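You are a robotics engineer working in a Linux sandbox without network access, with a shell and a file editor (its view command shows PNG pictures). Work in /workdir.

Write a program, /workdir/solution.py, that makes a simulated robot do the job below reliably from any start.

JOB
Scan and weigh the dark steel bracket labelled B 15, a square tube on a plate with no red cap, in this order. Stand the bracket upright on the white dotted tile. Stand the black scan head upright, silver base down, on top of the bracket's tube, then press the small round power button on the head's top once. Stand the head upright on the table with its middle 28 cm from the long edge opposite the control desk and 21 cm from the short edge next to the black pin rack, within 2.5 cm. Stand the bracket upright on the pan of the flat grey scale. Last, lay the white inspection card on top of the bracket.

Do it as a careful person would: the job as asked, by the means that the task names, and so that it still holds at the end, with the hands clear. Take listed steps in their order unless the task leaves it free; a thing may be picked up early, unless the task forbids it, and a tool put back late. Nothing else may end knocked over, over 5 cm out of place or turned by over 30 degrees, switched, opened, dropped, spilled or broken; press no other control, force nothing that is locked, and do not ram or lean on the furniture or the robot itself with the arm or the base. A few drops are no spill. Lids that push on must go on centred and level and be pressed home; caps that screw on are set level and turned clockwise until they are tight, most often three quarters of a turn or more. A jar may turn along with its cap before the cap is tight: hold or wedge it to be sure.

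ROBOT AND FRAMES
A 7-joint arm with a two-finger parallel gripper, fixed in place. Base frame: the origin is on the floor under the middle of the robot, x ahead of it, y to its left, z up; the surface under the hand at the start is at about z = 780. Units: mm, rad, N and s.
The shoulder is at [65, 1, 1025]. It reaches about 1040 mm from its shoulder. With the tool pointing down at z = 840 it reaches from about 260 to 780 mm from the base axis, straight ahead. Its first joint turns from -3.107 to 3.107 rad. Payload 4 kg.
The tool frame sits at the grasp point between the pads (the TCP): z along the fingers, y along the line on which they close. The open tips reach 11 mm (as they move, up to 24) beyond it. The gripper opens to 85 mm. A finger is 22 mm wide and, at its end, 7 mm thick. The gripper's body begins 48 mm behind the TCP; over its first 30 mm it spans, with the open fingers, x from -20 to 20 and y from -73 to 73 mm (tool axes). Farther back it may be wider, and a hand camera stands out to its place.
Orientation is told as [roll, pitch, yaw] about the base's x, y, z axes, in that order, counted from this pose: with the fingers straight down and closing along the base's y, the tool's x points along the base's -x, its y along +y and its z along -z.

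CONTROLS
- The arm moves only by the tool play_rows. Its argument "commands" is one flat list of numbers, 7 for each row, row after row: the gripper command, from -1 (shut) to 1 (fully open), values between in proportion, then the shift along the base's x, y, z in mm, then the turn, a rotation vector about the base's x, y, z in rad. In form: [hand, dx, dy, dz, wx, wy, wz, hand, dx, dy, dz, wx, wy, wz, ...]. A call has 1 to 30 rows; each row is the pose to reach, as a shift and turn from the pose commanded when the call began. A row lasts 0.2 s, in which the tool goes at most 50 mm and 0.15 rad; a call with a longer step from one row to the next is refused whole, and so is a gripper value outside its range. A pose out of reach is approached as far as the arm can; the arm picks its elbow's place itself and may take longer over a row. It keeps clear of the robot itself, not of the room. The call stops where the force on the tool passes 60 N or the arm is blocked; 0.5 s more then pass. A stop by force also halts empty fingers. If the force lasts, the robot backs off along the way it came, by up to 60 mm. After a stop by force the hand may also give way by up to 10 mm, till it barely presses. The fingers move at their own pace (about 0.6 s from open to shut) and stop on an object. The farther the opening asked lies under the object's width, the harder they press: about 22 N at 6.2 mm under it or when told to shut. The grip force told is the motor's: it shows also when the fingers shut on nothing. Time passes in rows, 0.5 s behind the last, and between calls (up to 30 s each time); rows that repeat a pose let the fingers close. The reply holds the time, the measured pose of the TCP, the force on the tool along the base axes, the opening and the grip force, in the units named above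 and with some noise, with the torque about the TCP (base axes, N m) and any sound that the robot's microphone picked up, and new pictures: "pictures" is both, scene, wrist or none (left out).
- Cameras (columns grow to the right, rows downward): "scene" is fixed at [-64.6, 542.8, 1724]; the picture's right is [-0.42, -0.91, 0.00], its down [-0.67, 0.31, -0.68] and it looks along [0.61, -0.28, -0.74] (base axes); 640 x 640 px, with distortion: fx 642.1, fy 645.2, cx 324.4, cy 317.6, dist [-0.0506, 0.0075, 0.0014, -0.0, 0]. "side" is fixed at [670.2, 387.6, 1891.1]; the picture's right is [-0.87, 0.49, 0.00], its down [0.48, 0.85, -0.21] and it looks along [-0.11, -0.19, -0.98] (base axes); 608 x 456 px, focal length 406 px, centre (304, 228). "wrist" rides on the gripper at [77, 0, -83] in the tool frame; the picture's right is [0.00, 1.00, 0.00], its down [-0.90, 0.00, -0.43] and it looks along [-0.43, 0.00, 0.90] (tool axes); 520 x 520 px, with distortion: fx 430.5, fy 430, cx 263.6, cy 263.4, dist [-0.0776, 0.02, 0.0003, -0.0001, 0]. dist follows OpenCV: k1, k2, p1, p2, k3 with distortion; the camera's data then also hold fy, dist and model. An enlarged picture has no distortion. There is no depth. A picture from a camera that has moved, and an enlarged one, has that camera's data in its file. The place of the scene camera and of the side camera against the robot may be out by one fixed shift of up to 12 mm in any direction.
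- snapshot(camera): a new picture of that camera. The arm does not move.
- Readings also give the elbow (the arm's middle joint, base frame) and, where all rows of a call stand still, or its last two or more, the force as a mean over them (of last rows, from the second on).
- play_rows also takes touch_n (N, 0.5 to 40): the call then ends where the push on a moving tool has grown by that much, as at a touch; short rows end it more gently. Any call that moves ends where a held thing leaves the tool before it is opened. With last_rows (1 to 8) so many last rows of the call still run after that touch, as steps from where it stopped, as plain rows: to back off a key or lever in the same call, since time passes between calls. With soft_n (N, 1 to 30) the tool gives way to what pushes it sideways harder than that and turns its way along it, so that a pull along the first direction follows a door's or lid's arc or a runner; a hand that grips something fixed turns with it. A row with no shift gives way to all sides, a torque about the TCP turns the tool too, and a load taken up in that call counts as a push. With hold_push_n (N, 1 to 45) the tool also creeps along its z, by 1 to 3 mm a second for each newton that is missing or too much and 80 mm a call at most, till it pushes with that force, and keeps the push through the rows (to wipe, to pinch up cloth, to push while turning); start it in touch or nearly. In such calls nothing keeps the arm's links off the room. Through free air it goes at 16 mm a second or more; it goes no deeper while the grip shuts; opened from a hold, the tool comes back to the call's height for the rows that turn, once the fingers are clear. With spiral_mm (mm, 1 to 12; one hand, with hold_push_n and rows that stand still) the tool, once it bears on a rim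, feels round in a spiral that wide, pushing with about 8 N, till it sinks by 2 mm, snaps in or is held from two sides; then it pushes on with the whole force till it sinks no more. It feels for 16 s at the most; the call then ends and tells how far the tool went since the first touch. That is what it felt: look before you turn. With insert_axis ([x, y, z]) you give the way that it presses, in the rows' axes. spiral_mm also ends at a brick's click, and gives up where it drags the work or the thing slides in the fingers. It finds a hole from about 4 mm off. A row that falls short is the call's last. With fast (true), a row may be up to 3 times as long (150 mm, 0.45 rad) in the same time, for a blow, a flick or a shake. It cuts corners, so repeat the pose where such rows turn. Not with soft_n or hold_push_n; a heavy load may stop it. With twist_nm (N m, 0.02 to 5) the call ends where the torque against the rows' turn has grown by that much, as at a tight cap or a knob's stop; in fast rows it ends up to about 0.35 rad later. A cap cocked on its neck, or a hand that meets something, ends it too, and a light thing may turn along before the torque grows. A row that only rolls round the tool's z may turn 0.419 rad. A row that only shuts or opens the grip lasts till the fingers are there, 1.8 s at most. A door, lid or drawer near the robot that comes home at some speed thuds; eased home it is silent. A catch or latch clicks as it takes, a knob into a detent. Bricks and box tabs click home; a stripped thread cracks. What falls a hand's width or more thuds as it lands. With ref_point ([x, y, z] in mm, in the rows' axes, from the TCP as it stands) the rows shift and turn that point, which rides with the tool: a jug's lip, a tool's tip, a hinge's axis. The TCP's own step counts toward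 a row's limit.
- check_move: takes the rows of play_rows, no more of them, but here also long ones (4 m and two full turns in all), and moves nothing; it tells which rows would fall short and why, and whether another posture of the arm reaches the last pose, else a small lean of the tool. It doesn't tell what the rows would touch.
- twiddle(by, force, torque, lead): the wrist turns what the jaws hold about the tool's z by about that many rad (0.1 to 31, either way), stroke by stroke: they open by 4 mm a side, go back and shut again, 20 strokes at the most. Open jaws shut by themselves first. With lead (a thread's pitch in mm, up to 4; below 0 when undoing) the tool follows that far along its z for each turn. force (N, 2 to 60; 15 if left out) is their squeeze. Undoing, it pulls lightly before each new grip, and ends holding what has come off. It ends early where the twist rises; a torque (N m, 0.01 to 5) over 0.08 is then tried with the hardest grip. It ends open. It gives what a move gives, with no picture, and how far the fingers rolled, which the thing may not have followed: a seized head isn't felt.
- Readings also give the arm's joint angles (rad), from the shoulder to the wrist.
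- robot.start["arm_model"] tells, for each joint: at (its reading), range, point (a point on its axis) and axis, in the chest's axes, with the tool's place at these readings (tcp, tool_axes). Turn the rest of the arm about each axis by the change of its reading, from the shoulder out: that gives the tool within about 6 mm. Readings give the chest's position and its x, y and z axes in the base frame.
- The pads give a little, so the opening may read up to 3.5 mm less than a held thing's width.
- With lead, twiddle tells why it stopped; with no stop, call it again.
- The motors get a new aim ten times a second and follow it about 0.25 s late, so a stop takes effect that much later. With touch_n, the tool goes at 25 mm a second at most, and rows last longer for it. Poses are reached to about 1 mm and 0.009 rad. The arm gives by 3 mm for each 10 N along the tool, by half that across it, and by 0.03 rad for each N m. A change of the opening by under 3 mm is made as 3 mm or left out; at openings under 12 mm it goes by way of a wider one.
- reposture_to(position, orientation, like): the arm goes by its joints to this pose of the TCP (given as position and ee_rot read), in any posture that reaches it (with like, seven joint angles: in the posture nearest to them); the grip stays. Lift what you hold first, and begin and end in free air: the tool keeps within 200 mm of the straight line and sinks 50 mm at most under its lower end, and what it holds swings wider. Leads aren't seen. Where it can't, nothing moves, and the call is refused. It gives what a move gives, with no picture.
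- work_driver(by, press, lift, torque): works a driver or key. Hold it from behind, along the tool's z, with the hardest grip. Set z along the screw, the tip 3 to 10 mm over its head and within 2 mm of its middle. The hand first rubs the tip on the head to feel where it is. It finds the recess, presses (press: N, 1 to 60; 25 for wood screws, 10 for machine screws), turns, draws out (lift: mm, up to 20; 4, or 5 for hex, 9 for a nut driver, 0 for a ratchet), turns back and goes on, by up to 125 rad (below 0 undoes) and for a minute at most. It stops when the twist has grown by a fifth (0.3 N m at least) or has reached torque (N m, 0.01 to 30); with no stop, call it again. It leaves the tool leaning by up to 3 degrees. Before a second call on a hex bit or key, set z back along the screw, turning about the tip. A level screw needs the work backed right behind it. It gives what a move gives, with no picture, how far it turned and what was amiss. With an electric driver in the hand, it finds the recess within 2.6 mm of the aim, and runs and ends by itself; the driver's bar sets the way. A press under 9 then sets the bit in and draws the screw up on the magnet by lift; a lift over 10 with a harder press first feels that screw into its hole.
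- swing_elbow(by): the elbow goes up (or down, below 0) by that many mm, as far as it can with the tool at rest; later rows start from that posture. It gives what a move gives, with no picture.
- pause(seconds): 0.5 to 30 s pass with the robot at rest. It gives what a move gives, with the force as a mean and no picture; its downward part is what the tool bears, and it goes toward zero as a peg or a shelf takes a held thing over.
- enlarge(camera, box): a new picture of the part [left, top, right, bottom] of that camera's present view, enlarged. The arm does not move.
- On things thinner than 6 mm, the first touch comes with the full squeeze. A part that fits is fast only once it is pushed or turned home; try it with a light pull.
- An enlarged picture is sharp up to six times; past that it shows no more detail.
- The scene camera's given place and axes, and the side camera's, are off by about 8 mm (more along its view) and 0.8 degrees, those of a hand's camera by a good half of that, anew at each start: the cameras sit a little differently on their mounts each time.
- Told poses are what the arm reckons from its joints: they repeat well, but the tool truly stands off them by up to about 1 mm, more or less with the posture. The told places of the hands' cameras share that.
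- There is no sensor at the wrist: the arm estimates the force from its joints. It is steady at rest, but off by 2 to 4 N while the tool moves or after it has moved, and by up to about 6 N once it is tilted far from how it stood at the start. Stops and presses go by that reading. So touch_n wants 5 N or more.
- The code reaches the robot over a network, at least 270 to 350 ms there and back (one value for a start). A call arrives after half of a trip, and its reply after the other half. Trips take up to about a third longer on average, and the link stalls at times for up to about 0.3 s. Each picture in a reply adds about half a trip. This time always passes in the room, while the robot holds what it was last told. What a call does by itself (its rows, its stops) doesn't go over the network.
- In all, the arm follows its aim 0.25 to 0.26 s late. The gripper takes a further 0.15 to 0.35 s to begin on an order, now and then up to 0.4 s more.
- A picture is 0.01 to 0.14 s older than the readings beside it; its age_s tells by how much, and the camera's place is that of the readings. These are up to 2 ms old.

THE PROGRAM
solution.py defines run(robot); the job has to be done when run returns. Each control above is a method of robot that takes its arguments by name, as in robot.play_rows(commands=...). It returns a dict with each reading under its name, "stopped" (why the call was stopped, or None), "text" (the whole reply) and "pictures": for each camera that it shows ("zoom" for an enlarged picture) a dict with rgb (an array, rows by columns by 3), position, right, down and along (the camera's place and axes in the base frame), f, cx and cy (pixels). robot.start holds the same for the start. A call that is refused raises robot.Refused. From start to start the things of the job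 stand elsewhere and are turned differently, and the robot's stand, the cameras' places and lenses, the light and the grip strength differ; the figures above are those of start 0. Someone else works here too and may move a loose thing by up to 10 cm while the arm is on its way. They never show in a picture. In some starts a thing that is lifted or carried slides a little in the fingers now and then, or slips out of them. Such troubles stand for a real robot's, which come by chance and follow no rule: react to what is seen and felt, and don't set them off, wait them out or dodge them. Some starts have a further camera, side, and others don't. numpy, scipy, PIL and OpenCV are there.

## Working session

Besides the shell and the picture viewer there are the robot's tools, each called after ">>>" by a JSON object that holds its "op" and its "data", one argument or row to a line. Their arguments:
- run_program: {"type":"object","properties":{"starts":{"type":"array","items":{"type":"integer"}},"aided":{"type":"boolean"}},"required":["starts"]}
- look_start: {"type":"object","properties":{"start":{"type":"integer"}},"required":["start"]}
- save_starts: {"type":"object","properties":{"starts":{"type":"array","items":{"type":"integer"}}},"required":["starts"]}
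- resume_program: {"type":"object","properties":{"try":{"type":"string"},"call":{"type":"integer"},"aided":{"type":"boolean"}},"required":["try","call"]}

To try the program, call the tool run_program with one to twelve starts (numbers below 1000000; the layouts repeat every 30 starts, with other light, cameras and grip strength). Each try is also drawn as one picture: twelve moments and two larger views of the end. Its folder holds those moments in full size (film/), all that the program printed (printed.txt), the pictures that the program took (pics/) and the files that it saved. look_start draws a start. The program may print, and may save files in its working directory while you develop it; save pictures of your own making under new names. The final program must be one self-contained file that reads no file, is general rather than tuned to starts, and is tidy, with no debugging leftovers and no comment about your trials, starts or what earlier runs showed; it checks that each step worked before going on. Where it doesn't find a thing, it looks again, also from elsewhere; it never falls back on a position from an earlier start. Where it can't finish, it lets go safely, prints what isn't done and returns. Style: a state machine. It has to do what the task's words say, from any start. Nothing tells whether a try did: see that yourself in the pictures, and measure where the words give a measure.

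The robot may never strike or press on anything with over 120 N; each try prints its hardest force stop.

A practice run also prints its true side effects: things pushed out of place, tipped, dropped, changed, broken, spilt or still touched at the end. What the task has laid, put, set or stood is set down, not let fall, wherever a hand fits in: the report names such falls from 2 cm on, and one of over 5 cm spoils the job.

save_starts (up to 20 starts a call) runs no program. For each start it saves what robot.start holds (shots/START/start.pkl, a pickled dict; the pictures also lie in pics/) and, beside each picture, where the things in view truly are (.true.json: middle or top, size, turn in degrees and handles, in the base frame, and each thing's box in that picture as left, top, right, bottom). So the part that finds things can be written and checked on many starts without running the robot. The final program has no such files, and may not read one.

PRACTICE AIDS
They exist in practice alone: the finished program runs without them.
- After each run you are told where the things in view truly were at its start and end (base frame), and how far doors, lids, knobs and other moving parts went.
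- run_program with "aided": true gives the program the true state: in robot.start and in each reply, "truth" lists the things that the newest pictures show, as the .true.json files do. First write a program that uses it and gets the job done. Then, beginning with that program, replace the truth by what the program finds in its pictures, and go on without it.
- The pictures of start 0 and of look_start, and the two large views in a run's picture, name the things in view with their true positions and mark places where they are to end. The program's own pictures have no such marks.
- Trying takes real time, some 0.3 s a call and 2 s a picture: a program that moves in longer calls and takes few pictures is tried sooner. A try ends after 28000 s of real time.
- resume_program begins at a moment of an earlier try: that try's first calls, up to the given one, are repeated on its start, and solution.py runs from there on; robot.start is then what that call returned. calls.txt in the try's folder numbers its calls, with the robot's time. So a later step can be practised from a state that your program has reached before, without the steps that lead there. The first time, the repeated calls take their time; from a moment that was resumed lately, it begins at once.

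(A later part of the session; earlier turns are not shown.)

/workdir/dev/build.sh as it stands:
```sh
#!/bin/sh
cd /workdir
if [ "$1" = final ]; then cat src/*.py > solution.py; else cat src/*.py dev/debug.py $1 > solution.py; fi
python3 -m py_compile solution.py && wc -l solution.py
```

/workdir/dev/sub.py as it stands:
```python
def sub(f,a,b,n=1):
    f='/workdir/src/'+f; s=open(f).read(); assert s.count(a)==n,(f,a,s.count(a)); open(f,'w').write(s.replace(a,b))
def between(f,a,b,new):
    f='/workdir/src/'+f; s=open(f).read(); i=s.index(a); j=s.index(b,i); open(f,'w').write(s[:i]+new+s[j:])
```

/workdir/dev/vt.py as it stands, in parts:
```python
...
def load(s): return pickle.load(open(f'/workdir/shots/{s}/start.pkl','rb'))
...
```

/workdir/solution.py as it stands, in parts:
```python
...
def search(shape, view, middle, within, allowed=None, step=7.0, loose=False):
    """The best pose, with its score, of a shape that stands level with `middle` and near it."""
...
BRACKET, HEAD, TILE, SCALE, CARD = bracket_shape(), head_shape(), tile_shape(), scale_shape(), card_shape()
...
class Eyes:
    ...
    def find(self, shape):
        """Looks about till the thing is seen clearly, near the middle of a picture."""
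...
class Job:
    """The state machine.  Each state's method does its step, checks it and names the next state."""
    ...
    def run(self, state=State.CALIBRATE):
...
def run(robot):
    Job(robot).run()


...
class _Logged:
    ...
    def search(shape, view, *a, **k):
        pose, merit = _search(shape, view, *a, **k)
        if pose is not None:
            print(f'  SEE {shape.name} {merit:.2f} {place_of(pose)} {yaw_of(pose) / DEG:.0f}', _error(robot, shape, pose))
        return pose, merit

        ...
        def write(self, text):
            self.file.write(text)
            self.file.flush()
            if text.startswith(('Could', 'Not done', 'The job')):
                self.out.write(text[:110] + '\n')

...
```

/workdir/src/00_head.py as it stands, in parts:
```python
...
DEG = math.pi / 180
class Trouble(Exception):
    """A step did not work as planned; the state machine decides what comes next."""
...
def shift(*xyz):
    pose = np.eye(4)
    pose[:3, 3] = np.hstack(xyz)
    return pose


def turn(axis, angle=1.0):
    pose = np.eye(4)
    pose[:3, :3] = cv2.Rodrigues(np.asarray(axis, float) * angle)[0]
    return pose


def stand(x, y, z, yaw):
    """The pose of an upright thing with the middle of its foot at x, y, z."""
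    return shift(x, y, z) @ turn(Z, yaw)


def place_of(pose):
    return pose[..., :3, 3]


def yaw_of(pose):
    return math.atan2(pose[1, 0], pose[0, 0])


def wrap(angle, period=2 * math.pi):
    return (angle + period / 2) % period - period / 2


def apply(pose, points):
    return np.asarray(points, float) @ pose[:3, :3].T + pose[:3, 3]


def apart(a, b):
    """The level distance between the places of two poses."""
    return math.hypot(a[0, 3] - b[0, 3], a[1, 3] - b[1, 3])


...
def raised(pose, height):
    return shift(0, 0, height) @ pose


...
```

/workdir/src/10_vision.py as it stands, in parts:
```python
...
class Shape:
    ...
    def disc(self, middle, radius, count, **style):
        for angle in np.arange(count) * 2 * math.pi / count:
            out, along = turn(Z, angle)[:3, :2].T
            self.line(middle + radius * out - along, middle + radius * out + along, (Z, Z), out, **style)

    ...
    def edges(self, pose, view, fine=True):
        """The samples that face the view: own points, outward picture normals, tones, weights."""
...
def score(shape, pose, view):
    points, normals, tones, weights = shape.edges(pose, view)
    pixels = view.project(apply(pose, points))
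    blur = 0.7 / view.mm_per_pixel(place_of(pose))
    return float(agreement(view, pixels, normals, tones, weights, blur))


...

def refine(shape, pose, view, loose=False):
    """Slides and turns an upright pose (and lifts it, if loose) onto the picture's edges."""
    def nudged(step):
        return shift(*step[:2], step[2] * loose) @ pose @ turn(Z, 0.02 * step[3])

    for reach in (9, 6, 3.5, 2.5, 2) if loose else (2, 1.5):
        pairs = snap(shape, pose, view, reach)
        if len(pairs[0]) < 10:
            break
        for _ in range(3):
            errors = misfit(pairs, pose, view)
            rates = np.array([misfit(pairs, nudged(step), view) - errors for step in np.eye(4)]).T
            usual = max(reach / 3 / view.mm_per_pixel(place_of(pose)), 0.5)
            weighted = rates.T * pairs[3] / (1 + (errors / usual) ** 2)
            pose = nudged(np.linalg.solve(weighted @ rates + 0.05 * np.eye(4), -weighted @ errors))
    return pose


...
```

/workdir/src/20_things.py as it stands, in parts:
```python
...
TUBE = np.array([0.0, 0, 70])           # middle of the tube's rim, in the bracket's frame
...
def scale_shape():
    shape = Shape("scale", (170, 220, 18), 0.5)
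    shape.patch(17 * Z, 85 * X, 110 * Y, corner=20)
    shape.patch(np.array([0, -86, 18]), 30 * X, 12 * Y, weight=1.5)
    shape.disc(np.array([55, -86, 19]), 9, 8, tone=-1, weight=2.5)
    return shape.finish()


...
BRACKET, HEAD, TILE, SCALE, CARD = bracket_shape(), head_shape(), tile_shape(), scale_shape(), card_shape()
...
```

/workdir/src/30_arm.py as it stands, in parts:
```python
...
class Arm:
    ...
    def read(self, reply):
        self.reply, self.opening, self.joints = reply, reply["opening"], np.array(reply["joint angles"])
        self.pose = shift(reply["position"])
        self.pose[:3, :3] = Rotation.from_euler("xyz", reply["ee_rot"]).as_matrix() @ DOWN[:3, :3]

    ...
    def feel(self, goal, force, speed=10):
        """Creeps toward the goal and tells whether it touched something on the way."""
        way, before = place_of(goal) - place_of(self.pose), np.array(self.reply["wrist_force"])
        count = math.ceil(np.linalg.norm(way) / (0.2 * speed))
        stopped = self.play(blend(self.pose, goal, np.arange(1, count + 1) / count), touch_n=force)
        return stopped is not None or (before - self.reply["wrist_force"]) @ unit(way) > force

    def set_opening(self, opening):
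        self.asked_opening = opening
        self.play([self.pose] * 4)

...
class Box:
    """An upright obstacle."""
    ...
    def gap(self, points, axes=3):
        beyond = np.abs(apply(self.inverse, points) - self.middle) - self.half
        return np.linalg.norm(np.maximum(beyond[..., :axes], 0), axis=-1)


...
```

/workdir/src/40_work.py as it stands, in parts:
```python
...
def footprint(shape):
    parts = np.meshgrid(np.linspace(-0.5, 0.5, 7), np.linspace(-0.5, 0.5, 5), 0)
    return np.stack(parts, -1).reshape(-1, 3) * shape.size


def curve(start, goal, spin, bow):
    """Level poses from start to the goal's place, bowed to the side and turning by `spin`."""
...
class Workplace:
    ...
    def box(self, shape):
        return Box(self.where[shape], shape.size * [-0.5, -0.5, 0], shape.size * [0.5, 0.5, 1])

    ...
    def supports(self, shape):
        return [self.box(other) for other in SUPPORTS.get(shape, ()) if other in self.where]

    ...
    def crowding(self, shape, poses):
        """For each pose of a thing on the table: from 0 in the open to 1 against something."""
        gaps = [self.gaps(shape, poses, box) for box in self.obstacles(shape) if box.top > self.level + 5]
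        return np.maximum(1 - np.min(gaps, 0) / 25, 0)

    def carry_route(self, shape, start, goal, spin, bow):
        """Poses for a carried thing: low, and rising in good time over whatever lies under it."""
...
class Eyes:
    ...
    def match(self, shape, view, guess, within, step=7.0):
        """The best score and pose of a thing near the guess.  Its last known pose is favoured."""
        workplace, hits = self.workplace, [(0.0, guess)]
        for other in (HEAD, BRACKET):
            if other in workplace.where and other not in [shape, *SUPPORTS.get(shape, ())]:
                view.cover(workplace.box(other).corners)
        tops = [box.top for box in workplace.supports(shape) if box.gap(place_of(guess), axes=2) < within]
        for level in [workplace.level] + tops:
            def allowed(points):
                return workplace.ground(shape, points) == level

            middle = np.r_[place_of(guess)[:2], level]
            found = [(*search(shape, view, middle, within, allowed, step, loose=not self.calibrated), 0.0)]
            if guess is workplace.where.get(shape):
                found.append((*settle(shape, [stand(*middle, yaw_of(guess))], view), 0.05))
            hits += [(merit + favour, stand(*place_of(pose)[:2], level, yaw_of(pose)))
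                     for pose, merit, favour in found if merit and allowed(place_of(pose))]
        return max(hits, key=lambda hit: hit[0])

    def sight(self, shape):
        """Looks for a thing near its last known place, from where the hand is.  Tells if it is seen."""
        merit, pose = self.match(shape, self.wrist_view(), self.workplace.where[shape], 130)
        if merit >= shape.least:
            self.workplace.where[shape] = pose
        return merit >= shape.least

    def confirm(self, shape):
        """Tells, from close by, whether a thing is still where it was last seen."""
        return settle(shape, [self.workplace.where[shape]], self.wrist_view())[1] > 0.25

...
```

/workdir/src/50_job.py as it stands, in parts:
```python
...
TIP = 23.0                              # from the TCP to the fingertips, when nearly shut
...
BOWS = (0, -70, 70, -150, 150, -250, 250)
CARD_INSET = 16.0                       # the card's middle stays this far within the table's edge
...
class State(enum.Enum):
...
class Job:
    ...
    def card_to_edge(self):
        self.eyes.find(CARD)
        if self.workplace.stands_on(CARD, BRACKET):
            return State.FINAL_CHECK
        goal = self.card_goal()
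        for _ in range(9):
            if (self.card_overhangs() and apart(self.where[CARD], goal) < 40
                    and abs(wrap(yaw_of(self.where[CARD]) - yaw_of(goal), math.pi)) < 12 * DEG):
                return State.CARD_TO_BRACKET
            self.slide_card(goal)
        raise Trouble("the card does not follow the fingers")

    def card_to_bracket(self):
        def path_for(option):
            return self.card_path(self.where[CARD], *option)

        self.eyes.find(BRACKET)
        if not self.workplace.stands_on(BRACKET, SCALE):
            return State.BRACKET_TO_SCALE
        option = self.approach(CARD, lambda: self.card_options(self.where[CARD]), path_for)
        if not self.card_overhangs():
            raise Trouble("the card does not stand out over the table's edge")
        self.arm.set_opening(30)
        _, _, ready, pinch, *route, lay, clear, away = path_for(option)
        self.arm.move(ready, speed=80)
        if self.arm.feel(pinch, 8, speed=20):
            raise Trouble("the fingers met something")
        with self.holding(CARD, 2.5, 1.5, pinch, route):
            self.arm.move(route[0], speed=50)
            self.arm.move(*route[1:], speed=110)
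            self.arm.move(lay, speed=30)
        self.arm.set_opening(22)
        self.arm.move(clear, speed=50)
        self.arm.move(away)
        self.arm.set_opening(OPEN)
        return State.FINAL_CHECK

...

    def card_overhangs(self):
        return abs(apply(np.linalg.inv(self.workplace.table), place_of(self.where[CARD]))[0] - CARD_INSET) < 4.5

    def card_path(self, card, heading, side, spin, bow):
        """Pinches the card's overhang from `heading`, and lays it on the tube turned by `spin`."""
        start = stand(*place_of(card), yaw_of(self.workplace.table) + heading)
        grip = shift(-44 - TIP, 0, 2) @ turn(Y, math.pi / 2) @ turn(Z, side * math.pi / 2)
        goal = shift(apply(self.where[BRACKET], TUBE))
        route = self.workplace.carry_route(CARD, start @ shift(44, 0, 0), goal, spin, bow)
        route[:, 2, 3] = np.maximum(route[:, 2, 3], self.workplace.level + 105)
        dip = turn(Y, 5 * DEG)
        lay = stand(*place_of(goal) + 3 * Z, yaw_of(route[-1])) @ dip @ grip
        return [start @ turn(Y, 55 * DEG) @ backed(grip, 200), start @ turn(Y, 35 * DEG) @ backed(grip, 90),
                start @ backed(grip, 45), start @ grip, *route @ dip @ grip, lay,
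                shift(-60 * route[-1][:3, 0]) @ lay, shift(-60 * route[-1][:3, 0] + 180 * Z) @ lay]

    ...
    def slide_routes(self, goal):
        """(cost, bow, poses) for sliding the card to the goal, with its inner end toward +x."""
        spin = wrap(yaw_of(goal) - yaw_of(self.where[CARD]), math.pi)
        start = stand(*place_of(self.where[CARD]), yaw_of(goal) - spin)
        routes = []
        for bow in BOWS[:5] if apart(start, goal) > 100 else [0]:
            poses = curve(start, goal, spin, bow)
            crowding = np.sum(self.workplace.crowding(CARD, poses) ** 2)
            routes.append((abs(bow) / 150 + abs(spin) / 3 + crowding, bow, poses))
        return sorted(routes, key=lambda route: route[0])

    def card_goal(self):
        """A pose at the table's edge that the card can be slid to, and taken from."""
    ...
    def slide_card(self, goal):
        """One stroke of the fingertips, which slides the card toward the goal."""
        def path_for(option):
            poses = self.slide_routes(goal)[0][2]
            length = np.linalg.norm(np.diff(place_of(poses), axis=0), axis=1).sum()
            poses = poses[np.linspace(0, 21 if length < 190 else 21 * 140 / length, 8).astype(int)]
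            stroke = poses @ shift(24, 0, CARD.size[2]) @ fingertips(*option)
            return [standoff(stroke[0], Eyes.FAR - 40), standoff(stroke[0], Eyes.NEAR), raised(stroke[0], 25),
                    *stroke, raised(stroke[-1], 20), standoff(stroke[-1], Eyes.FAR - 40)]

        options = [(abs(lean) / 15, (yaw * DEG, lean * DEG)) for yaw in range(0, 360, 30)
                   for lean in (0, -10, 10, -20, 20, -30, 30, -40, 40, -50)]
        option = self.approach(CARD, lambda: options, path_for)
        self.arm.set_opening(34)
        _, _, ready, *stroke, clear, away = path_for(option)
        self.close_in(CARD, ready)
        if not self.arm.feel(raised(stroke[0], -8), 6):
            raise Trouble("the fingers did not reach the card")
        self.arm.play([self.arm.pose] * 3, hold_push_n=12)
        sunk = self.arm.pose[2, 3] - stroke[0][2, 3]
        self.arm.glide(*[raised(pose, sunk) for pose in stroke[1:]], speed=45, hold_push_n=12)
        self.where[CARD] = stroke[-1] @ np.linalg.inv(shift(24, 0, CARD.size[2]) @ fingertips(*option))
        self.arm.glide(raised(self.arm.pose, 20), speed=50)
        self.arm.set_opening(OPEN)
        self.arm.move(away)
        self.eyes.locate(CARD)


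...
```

```bash
cd /workdir; python3 dev/log.py 018:108,018:113 'card' | grep  'SIGHT\|STATE\|Could\|\[card\|==' | cut -c1-170 | sed -n '1,140p' | grep -v "hold_push_n" | awk '!/SIGHT/ || (++n%3==0)'
```

```text
== 018_start108
STATE card_to_edge cpu 39
 SIGHT card 130 0.92 [622.1 602.7 780.5] err [ 1.1 -0.3 0.5] -0.2
 143 382s play 6 p[519.5, 662.6, 808.7] F[-0.3, -0.8, 0.2] op 32.8 0.1  [card (506.0, 653.0, 781.0, 12.0, 0)]
 SIGHT card 130 0.91 [506.4 652.9 780.5] err [ 0.4 -0.1 0.5] -0.2
 157 414s play 6 p[404.8, 715.3, 812.3] F[-1.2, -1.8, -0.6] op 33.6 0.1  [card (387.0, 702.0, 781.0, 17.0, 0)]
 SIGHT card 130 0.92 [387.3 702.5 780.5] err [0.3 0.5 0.5] -0.1
 171 445s play 6 p[262.2, 775.6, 811.0] F[-0.4, 0.2, 0.4] op 33.3 0.1 ['stopped in row 5: the held thing left the tool; the commanded pose is '] [card (246.0, 761.0, 781.
 SIGHT card 130 0.93 [246.7 762.2 780.5] err [0.7 1.2 0.5] -0.4
 185 472s play 6 p[261.3, 774.3, 814.0] F[-0.8, 0.0, -0.7] op 32.8 0.0 ['stopped in row 6: the held thing left the tool; the commanded pose is '] [card (242.0, 760.0, 781
 SIGHT card 130 0.92 [242.4 760.5 780.5] err [0.4 0.5 0.5] -0.1
 199 500s play 6 p[261.7, 775.5, 814.1] F[0.0, 0.2, -0.2] op 33.9 0.0 ['stopped in row 5: the held thing left the tool; the commanded pose is '] [card (240.0, 761.0, 781.
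STATE card_to_bracket cpu 51
 SIGHT card 130 1.00 [240.7 762.3 780.5] err [0.7 1.3 0.5] -0.2
Could not lay the card on the bracket: the card does not stand out over the table's edge.
STATE card_to_edge cpu 54
STATE card_to_bracket cpu 55
 SIGHT bracket 270 0.82 [703.4 357.8 798.5] err [ 1.2 -0.3 0.5] 0.2
Could not lay the card on the bracket: the card does not stand out over the table's edge.
STATE card_to_edge cpu 57
 SIGHT card 270 0.95 [240.4 762.4 780.5] err [0.4 1.4 0.5] -0.3
STATE card_to_bracket cpu 59
 SIGHT card 130 0.95 [243.7 763.1 780.5] err [3.7 2.1 0.5] -0.0
Could not lay the card on the bracket: the card does not stand out over the table's edge.
STATE card_to_edge cpu 61
STATE card_to_bracket cpu 63
 SIGHT card 130 1.00 [240.6 762.2 780.5] err [0.6 1.2 0.5] -0.1
 246 629s play 16 p[221.8, 751.0, 893.9] F[-2.5, -0.9, -2.1] op 2.5 15.2  [card (278.0, 784.0, 887.0, 25.0, 5)]
 247 635s play 26 p[593.4, 400.5, 904.5] F[-2.2, -1.7, -2.5] op 2.5 15.2  [card (659.0, 401.0, 899.0, -5.0, 5)]
 248 637s play 5 p[637.6, 357.2, 904.3] F[-2.7, -0.1, -2.2] op 2.5 15.6  [card (703.0, 358.0, 898.0, -5.0, 5)]
 249 640s play 9 p[636.7, 358.0, 879.0] F[-1.1, -0.7, -2.7] op 2.5 15.3  [card (702.0, 358.0, 873.0, -5.0, 5)]
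 250 642s play 4 p[636.7, 358.0, 879.0] F[-1.2, -0.7, -2.8] op 22.1 0.1  [card (702.0, 358.0, 869.0, -5.0, 0)]
== 018_start113
STATE card_to_edge cpu 38
 SIGHT card 130 0.98 [655.3 586.8 780.3] err [ 1.3 -0.2 0.3] -0.3
 144 374s play 6 p[561.5, 645.9, 808.0] F[2.5, 1.3, 3.0] op 33.7 0.0  [card (551.0, 634.0, 781.0, 9.0, 0)]
 145 376s play 4 p[560.6, 646.1, 804.9] F[1.2, 1.4, -0.9] op 85.1 0.1  [card (548.0, 636.0, 781.0, 9.0, 0)]
 SIGHT card 130 0.93 [549. 636.5 780.3] err [1. 0.5 0.3] -0.1
 158 405s play 6 p[452.4, 695.7, 810.0] F[1.4, 0.9, 0.1] op 35.3 0.1  [card (433.0, 685.0, 781.0, 12.0, 0)]
 SIGHT card 130 0.94 [433.5 685.3 780.3] err [0.5 0.3 0.3] 0.3
 172 437s play 6 p[315.3, 754.4, 811.2] F[0.1, 1.5, -1.0] op 33.3 0.1  [card (296.0, 743.0, 781.0, 16.0, 0)]
 SIGHT card 130 0.96 [296.4 743.1 780.3] err [0.4 0.1 0.3] 0.1
 186 464s play 6 p[316.2, 755.3, 813.1] F[0.8, 1.1, -1.4] op 33.7 0.0  [card (292.0, 745.0, 781.0, 17.0, 0)]
STATE card_to_bracket cpu 50
 SIGHT bracket 270 0.77 [753.8 326.7 798.3] err [ 1.4 -0.2 0.3] -0.2
Could not lay the card on the bracket: the card does not stand out over the table's edge.
STATE card_to_edge cpu 54
 SIGHT card 270 0.96 [292.3 744.6 780.3] err [ 0.3 -0.4 0.3] -0.5
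STATE card_to_bracket cpu 55
 SIGHT card 130 1.01 [293.6 744.9 780.3] err [ 1.6 -0.1 0.3] -0.1
Could not lay the card on the bracket: the card does not stand out over the table's edge.
STATE card_to_edge cpu 57
STATE card_to_bracket cpu 59
 SIGHT card 130 1.01 [292.8 744.4 780.3] err [ 0.8 -0.6 0.3] -0.7
Could not lay the card on the bracket: the card does not stand out over the table's edge.
STATE card_to_edge cpu 61
STATE card_to_bracket cpu 63
 SIGHT bracket 270 0.77 [753.8 326.6 798.3] err [ 1.3 -0.3 0.3] -0.1
 232 591s play 4 p[235.8, 712.1, 782.8] F[1.3, 1.2, -2.5] op 2.3 24.5  [card (292.0, 744.0, 783.0, 17.0, 0)]
 233 595s play 16 p[273.2, 734.7, 893.1] F[1.3, 1.3, -2.5] op 2.3 24.6  [card (329.0, 767.0, 887.0, 17.0, 5)]
 234 601s play 26 p[667.4, 390.1, 904.0] F[0.6, 1.5, -3.3] op 2.3 24.6  [card (723.0, 358.0, 898.0, -43.0, 5)]
 235 602s play 4 p[696.4, 359.8, 904.3] F[0.8, 1.6, -3.1] op 2.3 23.9  [card (752.0, 328.0, 898.0, -43.0, 5)]
 236 605s play 9 p[696.1, 360.1, 879.0] F[0.2, 2.1, -1.5] op 2.3 23.7  [card (752.0, 328.0, 873.0, -43.0, 5)]
 237 607s play 4 p[696.1, 360.0, 878.9] F[0.4, 2.5, -2.4] op 22.1 0.1  [card (751.0, 328.0, 869.0, -43.0, 0)]
```

```bash
cd /workdir; cat dev/sub.py; cat > /tmp/e1.py <<'EOF'
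exec(open('/workdir/dev/sub.py').read())
sub('10_vision.py','''def refine(shape, pose, view, loose=False):
    """Slides and turns an upright pose (and lifts it, if loose) onto the picture's edges."""
    def nudged(step):
        return shift(*step[:2], step[2] * loose) @ pose @ turn(Z, 0.02 * step[3])
''','''def refine(shape, pose, view, loose=False, tilting=False):
    """Slides and turns a pose onto the picture's edges.  A loose one may also rise or sink."""
    def nudged(step):
        return shift(step[:3] * [1, 1, loose]) @ pose @ turn(step[3:] * [tilting, tilting, 1], 0.02)
''')
sub('10_vision.py','for step in np.eye(4)]).T','for step in np.eye(6)]).T')
sub('10_vision.py','0.05 * np.eye(4), -weighted','0.05 * np.eye(6), -weighted')
sub('20_things.py','''DOTS = ''','''TARE = np.array([55, -86, 19])          # the scale's button, in its frame
DOTS = ''')
sub('20_things.py','shape.disc(np.array([55, -86, 19]), 9','shape.disc(TARE, 9')
sub('40_work.py','''                     for pose, merit, favour in found if merit and allowed(place_of(pose))]
        return max(hits, key=lambda hit: hit[0])
''','''                     for pose, merit, favour in found if merit and allowed(place_of(pose))]
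        if shape is CARD and max(merit for merit, _ in hits) < shape.least:
            hits += [self.match_leaning(view, pose) for _, pose in hits[1:]]
        return max(hits, key=lambda hit: hit[0])

    def match_leaning(self, view, guess):
        """The score and level pose of a card that leans on the edge of another thing."""
        pose = refine(CARD, guess, view, loose=True, tilting=True)
        lowest = apply(pose, footprint(CARD))[:, 2].min() - self.workplace.level
        propped = any(self.workplace.gaps(CARD, pose[None], box) < 3 for box in self.workplace.supports(CARD))
        possible = propped and -6 < lowest < 24 and pose[2, 2] > math.cos(35 * DEG)
        return possible * score(CARD, pose, view), stand(*place_of(pose), yaw_of(pose))
''')
between('50_job.py','''        goal = self.card_goal()
''','''    def card_to_bracket(self):''','''        if self.card_is_propped():
            self.slide_card(self.card_way_down())
            return State.CARD_TO_EDGE
        goal = self.card_goal()
        for _ in range(9):
            if (abs(self.card_inset(self.where[CARD]) - CARD_INSET) < 5.5 and apart(self.where[CARD], goal) < 40
                    and abs(wrap(yaw_of(self.where[CARD]) - yaw_of(goal), math.pi)) < 12 * DEG):
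                return State.CARD_TO_BRACKET
            self.slide_card(goal)
        raise Trouble("the card does not follow the fingers")

''')
sub('50_job.py','''        if not self.card_overhangs():
''','''        if self.card_inset(self.where[CARD]) > CARD_INSET + 10:
''')
sub('50_job.py','''        self.arm.set_opening(22)
''','''        self.arm.set_opening(36)
''')
between('50_job.py','''    def card_overhangs(self):''','''        route[:, 2, 3] = np.maximum(route''','''    def card_inset(self, card):
        return apply(np.linalg.inv(self.workplace.table), place_of(card))[0]

    def card_is_propped(self):
        return self.where[CARD][2, 3] > self.workplace.level + 3

    def card_way_down(self):
        """The nearest open place on the table for a card that has fallen on the tile or the scale."""
        card, workplace = self.where[CARD], self.workplace
        tare = Box(self.where[SCALE], TARE - 12, TARE + 12)
        for distance, heading in itertools.product(range(40, 190, 20), range(0, 360, 15)):
            poses = curve(card, shift(distance * turn(Z, heading * DEG)[:3, 0]) @ card, 0, 0)
            gaps = [workplace.gaps(CARD, poses, workplace.box(shape)) for shape in (BRACKET, HEAD)]
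            if (workplace.crowding(CARD, poses)[-1] < 0.4 and workplace.gaps(CARD, poses, tare).min() > 0
                    and all(gap[3:].min() > min(gap[0], 5) for gap in gaps)
                    and self.card_inset(poses[-1]) > CARD_INSET):
                return poses[-1]
        raise Trouble("the card can't be slid from there without pressing or pushing something")

    def card_path(self, card, heading, side, spin, bow):
        """Pinches the card's overhang from `heading`, and lays it on the tube turned by `spin`."""
        start = stand(*place_of(card), yaw_of(self.workplace.table) + heading)
        tips = np.clip((self.card_inset(card) + 5 + 11 * abs(math.sin(heading))) / math.cos(heading), 44, 55)
        grip = shift(-tips - TIP, 0, 2) @ turn(Y, math.pi / 2) @ turn(Z, side * math.pi / 2)
        goal = shift(apply(self.where[BRACKET], TUBE))
        route = self.workplace.carry_route(CARD, start @ shift(44, 0, 0), goal, spin, bow)
''')
sub('50_job.py','''for bow in BOWS[:5] if apart(start, goal) > 100 else [0]:''','''for bow in BOWS[:5] if apart(start, goal) > 100 and not self.card_is_propped() else [0]:''')
sub('50_job.py','''        if not self.arm.feel(raised(stroke[0], -8), 6):
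''','''        height, speed = self.where[CARD][2, 3] - self.workplace.level, 10 if self.card_is_propped() else 45
        if not self.arm.feel(raised(stroke[0], -height - 8), 6):
''')
sub('50_job.py','''for pose in stroke[1:]], speed=45, hold_push_n=12)''','''for pose in stroke[1:]], speed=speed, hold_push_n=12)''')
EOF
python3 /tmp/e1.py; sed -n '/def card_to_edge/,/def final_check/p' src/50_job.py; cat dev/resume*.py 2>/dev/null | head -40; ls dev
```

```text
def sub(f,a,b,n=1):
    f='/workdir/src/'+f; s=open(f).read(); assert s.count(a)==n,(f,a,s.count(a)); open(f,'w').write(s.replace(a,b))
def between(f,a,b,new):
    f='/workdir/src/'+f; s=open(f).read(); i=s.index(a); j=s.index(b,i); open(f,'w').write(s[:i]+new+s[j:])
    def card_to_edge(self):
        self.eyes.find(CARD)
        if self.workplace.stands_on(CARD, BRACKET):
            return State.FINAL_CHECK
        if self.card_is_propped():
            self.slide_card(self.card_way_down())
            return State.CARD_TO_EDGE
        goal = self.card_goal()
        for _ in range(9):
            if (abs(self.card_inset(self.where[CARD]) - CARD_INSET) < 5.5 and apart(self.where[CARD], goal) < 40
                    and abs(wrap(yaw_of(self.where[CARD]) - yaw_of(goal), math.pi)) < 12 * DEG):
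                return State.CARD_TO_BRACKET
            self.slide_card(goal)
        raise Trouble("the card does not follow the fingers")

    def card_to_bracket(self):
        def path_for(option):
            return self.card_path(self.where[CARD], *option)

        self.eyes.find(BRACKET)
        if not self.workplace.stands_on(BRACKET, SCALE):
            return State.BRACKET_TO_SCALE
        option = self.approach(CARD, lambda: self.card_options(self.where[CARD]), path_for)
        if self.card_inset(self.where[CARD]) > CARD_INSET + 10:
            raise Trouble("the card does not stand out over the table's edge")
        self.arm.set_opening(30)
        _, _, ready, pinch, *route, lay, clear, away = path_for(option)
        self.arm.move(ready, speed=80)
        if self.arm.feel(pinch, 8, speed=20):
            raise Trouble("the fingers met something")
        with self.holding(CARD, 2.5, 1.5, pinch, route):
            self.arm.move(route[0], speed=50)
            self.arm.move(*route[1:], speed=110)
            self.arm.move(lay, speed=30)
        self.arm.set_opening(36)
        self.arm.move(clear, speed=50)
        self.arm.move(away)
        self.arm.set_opening(OPEN)
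        return State.FINAL_CHECK

    def final_check(self):
build.sh
c1.py
c2.py
c3.py
c4.py
c5.py
c6.py
c7.py
c8.py
cam0.py
data.py
debug.py
ev.py
he0.npy
kin0.py
lib0.py
lib1.py
log.py
missed.py
mk.py
mock.py
mont.py
sheet.py
sub.py
t1.py
t10.py
t11.py
t12.py
t13.py
t2.py
t3.py
t4.py
t5.py
t6.py
t7.py
t8.py
t9.py
vt.py
x1.py
```

```bash
cd /workdir; cat dev/x1.py | head -40; cat dev/mk.py | head -30; grep -n "MOUNT\|TABLE" runs/018_start110/log.txt; grep -n " 232 \| 283 " runs/018_start110/log.txt | cut -c1-150; sed -n '228,234p;281,285p' runs/018_start110/calls.txt | cut -c1-120; ls shots | head -80 | tr '\n' ' '
```

```text
def run(robot):
    np.set_printoptions(precision=3, suppress=True, linewidth=200)
    arm = Arm(robot); arm.asked_opening = SHUT
    P = arm.pose.copy()
    def show(tag, goal):
        print(tag, np.round(place_of(arm.pose) - place_of(goal), 1), arm.reply['position'], arm.reply['wrist_force'], arm.joints, arm.reply['stopped'])
    for x in (670, 685, 700, 715, 730, 745):
        a = P.copy(); a[:3, 3] = (x, 120, 915)
        arm.glide(a, speed=40); show('low ', a)
        arm.glide(raised(a, 40), speed=40); show('high', raised(a, 40))
import glob
def source(upto='99'):
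    return ''.join(open(f).read() for f in sorted(glob.glob('/workdir/src/*.py')) if f.split('/')[-1][:2]<=upto)
27:  MOUNT [ 1.6 -1.5  0.9] [ 0.  -0.3 -0.2] level 780.1155777666386 err [-1.3  0.6  0.1] -0.4
38:  TABLE [ 270.6 -328.7  780.1] -0.08814728355288569 [ 270. -330.  780.]
465:   . 232 604s play 4  p[608.5, 352.3, 1058.9] F[4.0, -0.3, -1.1] T[-0.05, -0.16, -0.67] op 85.3 0.0 q 1.1 1.1 0.1 0.9 1.3 1.7 -0.5  
618:   . 283 731s play 13  p[487.3, 567.5, 962.7] F[2.5, 0.9, -0.6] T[-0.04, 0.09, -0.27] op 85.3 0.1 q 1.3 1.1 0.1 0.7 0.8 1.4 -1.8  
228 593.4 s play_rows
229 595.4 s play_rows
230 598.2 s play_rows
231 601.0 s play_rows
232 603.5 s play_rows
233 608.1 s play_rows
234 608.4 s snapshot
281 725.5 s play_rows
282 727.9 s play_rows
283 731.3 s play_rows
284 731.7 s snapshot
285 736.6 s play_rows
0 1 10 11 12 13 14 15 16 17 18 19 2 20 21 22 23 24 25 26 27 28 29 3 30 31 32 33 34 35 36 37 38 39 4 40 41 42 43 44 45 46 47 48 49 5 50 51 52 53 54 55 56 57 58 59 6 60 61 62 63 64 65 66 67 68 69 7 8 9 
```

```bash
cd /workdir; cat > dev/resume.py <<'EOF'
"""python3 dev/resume.py RUN_DIR STATE : builds a solution.py that begins in STATE with what that run knew."""
import sys,re,pickle,os,numpy as np
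d,state=sys.argv[1:3]
start=int(d.rstrip('/').split('start')[-1])
log=open(d+'/log.txt').read()
t=re.search(r'TABLE \[(.*?)\] (\S+)',log); level=float(re.search(r'level (\S+)',log)[1])
st=pickle.load(open(f'/workdir/shots/{start%30}/start.pkl','rb'))
open('/tmp/resume_tail.py','w').write(f'''

def _run(robot):
    print('arm_model' in robot.start)
    robot.start.setdefault('arm_model', {st['arm_model']!r})
    job = Job(robot)
    job.eyes.mount, job.eyes.calibrated = np.array({np.load(d+'/mount.npy').tolist()}), True
    job.workplace.level = {level}
    job.workplace.table = stand(*{[float(x) for x in t[1].split()]}, {float(t[2])} * DEG)
    for shape in (TILE, SCALE, HEAD, BRACKET):
        job.eyes.find(shape)
    job.run(State.{state})
''')
os.system('sh /workdir/dev/build.sh /tmp/resume_tail.py')
EOF
python3 dev/resume.py runs/018_start110 CARD_TO_EDGE
```

```text
1501 solution.py
```

>>> {"op": "resume_program", "data": {
  "try": "018_start110",
  "call": 283,
  "aided": true
}}

```text
start 110: the program crashed; ended at 797 s after 25 calls; force stops 0; side effects: none; picture: runs/019_start110/film.png
truly, at the start (base frame, mm): welded bracket middle [504.0, 135.0, 815.0], turned 19.0 degrees; calibration tile middle [508.0, 439.0, 788.0], turned -115.0 degrees; black scan head middle [773.0, -10.0, 868.0], turned -90.0 degrees; scan head power button middle [792.0, -58.0, 923.0], slid to -0.0 (shut 0.0, open 2.0); welding table top top [715.0, 340.0, 780.0], turned 180.0 degrees; parts scale pan top [698.0, 262.0, 798.0], turned 180.0 degrees; index card middle [566.0, 563.0, 781.0], turned 8.0 degrees
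truly, at the end (base frame, mm): welded bracket middle [706.0, 265.0, 833.0], turned 18.0 degrees; calibration tile middle [508.0, 439.0, 788.0], turned -115.0 degrees; black scan head middle [550.0, -120.0, 868.0], turned -120.0 degrees; scan head power button middle [542.0, -172.0, 923.0], slid to -0.0 (shut 0.0, open 2.0); welding table top top [715.0, 340.0, 780.0], turned 180.0 degrees; parts scale pan top [698.0, 262.0, 798.0], turned 180.0 degrees; index card middle [667.0, 418.0, 791.0], turned 0.0 degrees; parts scale tare button middle [643.0, 366.0, 799.0], slid to -0.0 (shut 0.0, open 2.0); parts scale middle [698.0, 280.0, 789.0], turned 180.0 degrees; marker pen middle [728.0, 600.0, 789.0], turned 180.0 degrees; reset button middle [965.0, 395.0, 844.0], slid to -0.0 (shut 0.0, open 4.0); emergency stop button middle [970.0, 285.0, 870.0], slid to 0.0 (shut 0.0, open 8.0); hatch down button middle [965.0, 505.0, 844.0], slid to -0.0 (shut 0.0, open 4.0)
truly, parts that move: scan head power button slides from 0 (shut) to 2 (open) mm: -0 at the start, -0 to 1.5 on the way, -0 at the end; parts scale tare button slides from 0 (shut) to 2 (open) mm: -0 at the start, -0 to 2 on the way, -0 at the end; pack catch lever turns from 0 (shut) to 90 (open) degrees: 0 at the start, 0 to 0 on the way, 0 at the end; emergency stop button slides from 0 (shut) to 8 (open) mm: 0 at the start, 0 to 0 on the way, 0 at the end; reset button slides from 0 (shut) to 4 (open) mm: -0 at the start, -0 to -0 on the way, -0 at the end; hatch down button slides from 0 (shut) to 4 (open) mm: -0 at the start, -0 to -0 on the way, -0 at the end; near clamp arm turns from 0 (shut) to 55 (open) degrees: -0.3 at the start, -0.3 to -0.3 on the way, -0.3 at the end; far clamp lever turns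 from 0 (shut) to 90 (open) degrees: 0 at the start, 0 to 0 on the way, 0 at the end
Traceback (most recent call last):
  File "solution.py", line 1489, in run
    _run(robot)
    ~~~~^^^^^^^
  File "solution.py", line 1501, in _run
    job.run(State.CARD_TO_EDGE)
    ~~~~~~~^^^^^^^^^^^^^^^^^^^^
  File "solution.py", line 1011, in run
    state = getattr(self, state.name.lower())()
  File "solution.py", line 1450, in logged
    result = method(self)
  File "solution.py", line 1103, in card_to_edge
    self.eyes.find(CARD)
    ~~~~~~~~~~~~~~^^^^^^
  File "solution.py", line 862, in find
    merit, pose = self.match(shape, self.wrist_view(), guess, 270)
                  ~~~~~~~~~~^^^^^^^^^^^^^^^^^^^^^^^^^^^^^^^^^^^^^^
  File "solution.py", line 1434, in sighted
    print(f'  SIGHT {shape.name} {within} {merit:.2f}', 'MISSED' * (merit < shape.least), f'{place_of(pose)} {_error(robot, shape, pose)}')
                                                        ~~~~~~~~~^~~~~~~~~~~~~~~~~~~~~~~
TypeError: can't multiply sequence by non-int of type 'numpy.bool'
```

```bash
cd /workdir; cat > /tmp/e1.py <<'EOF'
exec(open('/workdir/dev/sub.py').read())
sub('40_work.py','return possible * score(CARD, pose, view), stand','return score(CARD, pose, view) if possible else 0.0, stand')
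EOF
python3 /tmp/e1.py; python3 dev/resume.py runs/018_start110 CARD_TO_EDGE
```

```text
1501 solution.py
```

>>> {"op": "resume_program", "data": {
  "try": "018_start110",
  "call": 283,
  "aided": true
}}

```text
start 110: the program ran to its end; ended at 1047 s after 133 calls; force stops 0; side effects: none; picture: runs/020_start110/film.png
truly, at the start (base frame, mm): welded bracket middle [504.0, 135.0, 815.0], turned 19.0 degrees; calibration tile middle [508.0, 439.0, 788.0], turned -115.0 degrees; black scan head middle [773.0, -10.0, 868.0], turned -90.0 degrees; scan head power button middle [792.0, -58.0, 923.0], slid to -0.0 (shut 0.0, open 2.0); welding table top top [715.0, 340.0, 780.0], turned 180.0 degrees; parts scale pan top [698.0, 262.0, 798.0], turned 180.0 degrees; index card middle [566.0, 563.0, 781.0], turned 8.0 degrees
truly, at the end (base frame, mm): welded bracket middle [706.0, 265.0, 833.0], turned 18.0 degrees; calibration tile middle [508.0, 439.0, 788.0], turned -115.0 degrees; black scan head middle [550.0, -120.0, 868.0], turned -120.0 degrees; scan head power button middle [542.0, -172.0, 923.0], slid to -0.0 (shut 0.0, open 2.0); welding table top top [715.0, 340.0, 780.0], turned 180.0 degrees; parts scale pan top [698.0, 262.0, 798.0], turned 180.0 degrees; index card middle [697.0, 262.0, 869.0], turned -34.0 degrees; pack catch lever middle [555.0, -111.0, 964.0], turned to 0.0 degrees (shut 0.0, open 90.0); battery pack middle [569.0, -88.0, 939.0], turned -120.0 degrees; large go gauge pin middle [855.0, -80.0, 817.0], turned 180.0 degrees; large no-go gauge pin middle [855.0, -134.0, 817.0], turned -160.0 degrees
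truly, parts that move: scan head power button slides from 0 (shut) to 2 (open) mm: -0 at the start, -0 to -0 on the way, -0 at the end; parts scale tare button slides from 0 (shut) to 2 (open) mm: -0 at the start, -0 to -0 on the way, -0 at the end; pack catch lever turns from 0 (shut) to 90 (open) degrees: 0 at the start, 0 to 0 on the way, 0 at the end; emergency stop button slides from 0 (shut) to 8 (open) mm: 0 at the start, 0 to 0 on the way, 0 at the end; reset button slides from 0 (shut) to 4 (open) mm: -0 at the start, -0 to -0 on the way, -0 at the end; far clamp lever turns from 0 (shut) to 90 (open) degrees: 0 at the start, 0 to 0 on the way, 0 at the end; hatch down button slides from 0 (shut) to 4 (open) mm: -0 at the start, -0 to -0 on the way, -0 at the end; air supply valve turns from 0 (shut) to 90 (open) degrees: 90 at the start, 90 to 90 on the way, 90 at the end
The job is done.
```

```bash
cd /workdir; ls runs | tail -3; python3 dev/log.py 020 'card' | grep 'SIGHT\|STATE\|Could\|\[card\|confirm' | cut -c1-170 | head -50; python3 dev/log.py 018:106,018:107,018:108,018:109,018:111,018:112,018:113 | cut -c1-170
```

```text
018_start113
019_start110
020_start110
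STATE card_to_edge cpu 15
 SIGHT card 700 0.67 [666.6 435.4 780.1] err [-0.4 17.4 2.1] 0.6
 SIGHT card 270 0.68 [666.6 418.2 791.3] err [-0.4 0.2 13.3] -0.2
 SIGHT card 130 0.72 [666.6 418.5 790.7] err [-0.4 0.5 12.7] -0.1
 SIGHT card 130 0.72 [665.8 417.1 792.7] err [-1.2 -0.9 14.7] -0.6
confirm card 0.36 2.9
 30 802s play 3 {'hold_push_n': 12} p[695.0, 418.5, 821.6] F[-2.0, 2.1, 9.8] op 34.8 1.3  [card (669.0, 419.0, 790.0, 0.0, 17)]
 31 808s play 24 {'hold_push_n': 12} p[731.1, 444.0, 806.0] F[-0.9, -2.2, 12.5] op 34.8 1.6  [card (701.0, 448.0, 781.0, 0.0, 0)]
 32 810s play 6 p[728.6, 444.8, 813.9] F[2.5, 1.0, -0.5] op 34.3 0.1  [card (698.0, 448.0, 781.0, 0.0, 0)]
 SIGHT card 130 1.00 [697.5 449.3 780.1] err [-0.5 1.3 0.1] 0.0
STATE card_to_edge cpu 18
 SIGHT card 270 0.99 [697.7 449.1 780.1] err [-0.3 1.1 0.1] 0.1
 SIGHT card 130 0.99 [697.6 449.3 780.1] err [-0.4 1.3 0.1] 0.0
 SIGHT card 130 0.99 [697.7 448.6 780.1] err [-0.3 0.6 0.1] 0.0
confirm card 0.42 0.3
 46 841s play 3 {'hold_push_n': 12} p[728.4, 452.8, 806.5] F[-1.7, -2.0, 9.2] op 33.5 0.0  [card (703.0, 451.0, 781.0, 0.0, 0)]
 47 845s play 19 {'hold_push_n': 12} p[657.4, 548.4, 805.9] F[3.1, -2.0, 15.4] op 34.8 3.0  [card (636.0, 542.0, 781.0, 1.0, 0)]
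 48 847s play 6 p[650.6, 549.3, 809.6] F[1.9, 0.3, 0.7] op 33.5 0.1  [card (629.0, 543.0, 781.0, 1.0, 0)]
 SIGHT card 130 0.98 [628.3 544.3 780.1] err [-0.7 1.3 0.1] -0.1
 SIGHT card 130 0.98 [628.1 544.2 780.1] err [-0.9 1.2 0.1] -0.2
 SIGHT card 130 0.99 [628.2 543.8 780.1] err [-0.8 0.8 0.1] -0.2
confirm card 0.44 0.6
 60 872s play 3 {'hold_push_n': 12} p[658.6, 549.0, 806.3] F[0.7, -2.1, 9.4] op 34.8 1.0  [card (634.0, 547.0, 781.0, 1.0, 0)]
 61 876s play 19 {'hold_push_n': 12} p[549.3, 596.9, 806.1] F[6.2, -0.6, 16.1] op 34.3 2.8  [card (527.0, 592.0, 781.0, 6.0, 0)]
 62 878s play 6 p[541.9, 596.3, 808.8] F[1.8, 1.2, -1.1] op 33.3 0.0 ['stopped in row 6: the held thing left the tool; the commanded pose is '] [card (519.0, 591.0, 781.0
 SIGHT card 130 0.98 [517.9 591.8 780.1] err [-1.1 0.8 0.1] -0.5
 SIGHT card 130 0.98 [517.9 592.1 780.1] err [-1.1 1.1 0.1] -0.5
 SIGHT card 130 0.98 [517.8 591.8 780.1] err [-1.2 0.8 0.1] -0.5
confirm card 0.4 0.5
 74 904s play 3 {'hold_push_n': 12} p[547.6, 596.9, 806.4] F[-0.3, 0.8, 9.6] op 34.1 0.5  [card (522.0, 594.0, 781.0, 6.0, 0)]
 75 909s play 20 {'hold_push_n': 12} p[432.5, 649.5, 805.9] F[5.7, -0.8, 17.3] op 34.3 2.5  [card (409.0, 643.0, 781.0, 14.0, 0)]
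 76 911s play 6 p[426.1, 648.1, 808.7] F[0.9, 0.6, -1.3] op 33.5 0.0  [card (402.0, 641.0, 781.0, 14.0, 0)]
 SIGHT card 130 0.98 [400.8 642.2 780.1] err [-1.2 1.2 0.1] -0.1
 SIGHT card 130 1.00 [401.1 642.1 780.1] err [-0.9 1.1 0.1] -0.0
 SIGHT card 130 0.99 [400.8 641.6 780.1] err [-1.2 0.6 0.1] 0.1
confirm card 0.45 0.4
 88 935s play 3 {'hold_push_n': 12} p[433.6, 651.3, 805.3] F[-1.4, 0.5, 11.3] op 34.8 1.3  [card (404.0, 644.0, 781.0, 14.0, 0)]
 89 940s play 19 {'hold_push_n': 12} p[322.4, 702.6, 805.6] F[5.2, 0.3, 13.9] op 32.5 2.3  [card (301.0, 685.0, 781.0, 24.0, 0)]
 90 942s play 6 p[316.4, 700.9, 811.4] F[0.9, 2.4, -0.4] op 34.8 0.0  [card (296.0, 683.0, 781.0, 24.0, 0)]
 SIGHT card 130 0.99 [294.8 683.5 780.1] err [-1.2 0.5 0.1] -0.3
 SIGHT card 130 1.00 [294.6 683.5 780.1] err [-1.4 0.5 0.1] -0.2
 SIGHT card 130 1.00 [294.8 683.2 780.1] err [-1.2 0.2 0.1] -0.3
confirm card 0.44 0.4
 103 968s play 6 {'hold_push_n': 12} p[319.7, 703.7, 805.2] F[2.5, 0.6, 13.0] op 34.8 1.6  [card (295.0, 688.0, 781.0, 25.0, 0)]
 104 970s play 6 p[317.7, 701.1, 813.5] F[0.7, 1.5, -0.5] op 34.1 0.1  [card (292.0, 686.0, 781.0, 25.0, 0)]
 SIGHT card 130 0.99 [291.5 686.6 780.1] err [-0.5 0.6 0.1] 0.1
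STATE card_to_bracket cpu 30
 SIGHT bracket 270 0.86 [697.2 262.9 798.1] err [-0.5 0.6 0.1] -0.2
 SIGHT card 130 1.03 [291.5 686.5 780.1] err [-0.5 0.5 0.1] 0.1
 SIGHT card 130 1.03 [291.6 686.2 780.1] err [-0.4 0.2 0.1] 0.1
== 018_start106
Could not slide the card over the table's edge: the card is not where it was seen.
card_to_edge   SIGHT card 270 0.62 MISSED [496.  702.1 780.4] err [1.  0.1 0.4] 0.1
final_check   SIGHT card 270 0.52 MISSED [671.5 365.1 868.4] err [1.5 0.1 0.4] 0.3
The job is done.
  confirm b.58 h.6 P.52 h.46 b.72 c.54 c.2 c.4 c.42
== 018_start107
survey   SIGHT bracket 270 0.46  [361.4  38.9 780. ] err [-7.1  1.6  0. ] 0.3
The job is done.
  confirm b.61 h.6 P.54 h.52 b.66 c.75 c.45 c.61 c.6
== 018_start108
Could not lay the card on the bracket: the card does not stand out over the table's edge.
Could not lay the card on the bracket: the card does not stand out over the table's edge.
card_to_bracket   SIGHT card 130 0.95  [243.7 763.1 780.5] err [3.7 2.1 0.5] -0.0
Could not lay the card on the bracket: the card does not stand out over the table's edge.
final_check   SIGHT card 270 0.54 MISSED [703.1 357.8 868.5] err [ 1.1 -0.2  0.5] 0.6
The job is done.
  confirm b.61 h.66 h.67 P.54 h.59 b.66 c.4 c.45 c.44 c.44 c.45
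== 018_start109
final_check   SIGHT card 270 0.55 MISSED [701.4 379.1 868.9] err [0.4 0.1 0.9] 0.6
The job is done.
  confirm b.66 h.59 P.44 h.47 b.67 c.5 c.43 c.41 c.41 c.41
== 018_start111
final_check   SIGHT card 270 0.47 MISSED [650.  226.  868.1] err [ 0.  -0.   0.1] 0.4
The job is done.
  confirm b.72 h.65 P.6 h.72 b.63 c.56 c.44 c.56 c.56
== 018_start112
final_check   SIGHT card 270 0.60 MISSED [704.  408.2 867.6] err [ 2.   2.2 -0.4] 0.2
The job is done.
  confirm b.68 h.54 P.59 h.57 b.64 c.43 c.44
== 018_start113
Could not lay the card on the bracket: the card does not stand out over the table's edge.
Could not lay the card on the bracket: the card does not stand out over the table's edge.
Could not lay the card on the bracket: the card does not stand out over the table's edge.
final_check   SIGHT card 270 0.62 MISSED [753.4 327.5 868.3] err [ 2.4 -0.5  0.3] -0.9
The job is done.
  confirm b.65 h.7 h.65 P.54 h.62 b.65 c.41 c.41 c.43 c.41
```

```bash
cd /workdir; cat dev/missed.py | head -30; python3 dev/missed.py /tmp/m.png 'SIGHT card 270 0.(60|55) MISSED \[59|SIGHT card 270 0.(47|52|54|55) MISSED \[(650|671|703|701)' 018:110 018:106 018:111 018:108 018:109
```

```text
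"""python3 dev/missed.py out regex run:start ... : montage of the wrist pictures whose SIGHT line matches."""
exec(open('/workdir/dev/data.py').read())
import re
ims=[]
for run in sys.argv[3:]:
  for folder in sorted(glob.glob(f'/workdir/runs/{int(run.split(":")[0]):03d}_start{run.partition(":")[2] or "*"}')):
    S=shots(folder); i=-1
    for l in open(folder+'/log.txt'):
        if re.match(r'   \. \d+ snapshot',l): i+=1
        if l.startswith('STATE'): st=l.split()[1]
        if l.startswith(('  SIGHT','confirm')) and re.search(sys.argv[2],st+l):
            im=cv2.resize(cv2.imread(S[i][0]),(320,320),interpolation=cv2.INTER_AREA); cv2.putText(im,folder.split('start')[-1]+' '+S[i][0].split('/')[-1][:3]+' '+st,(3,14),0,0.45,(0,0,255),1); ims.append(im)
ims=ims[:20]; ims+=[np.zeros((320,320,3),np.uint8)]*(-len(ims)%5)
cv2.imwrite(sys.argv[1],np.vstack([np.hstack(ims[i:i+5]) for i in range(0,len(ims),5)]))
```

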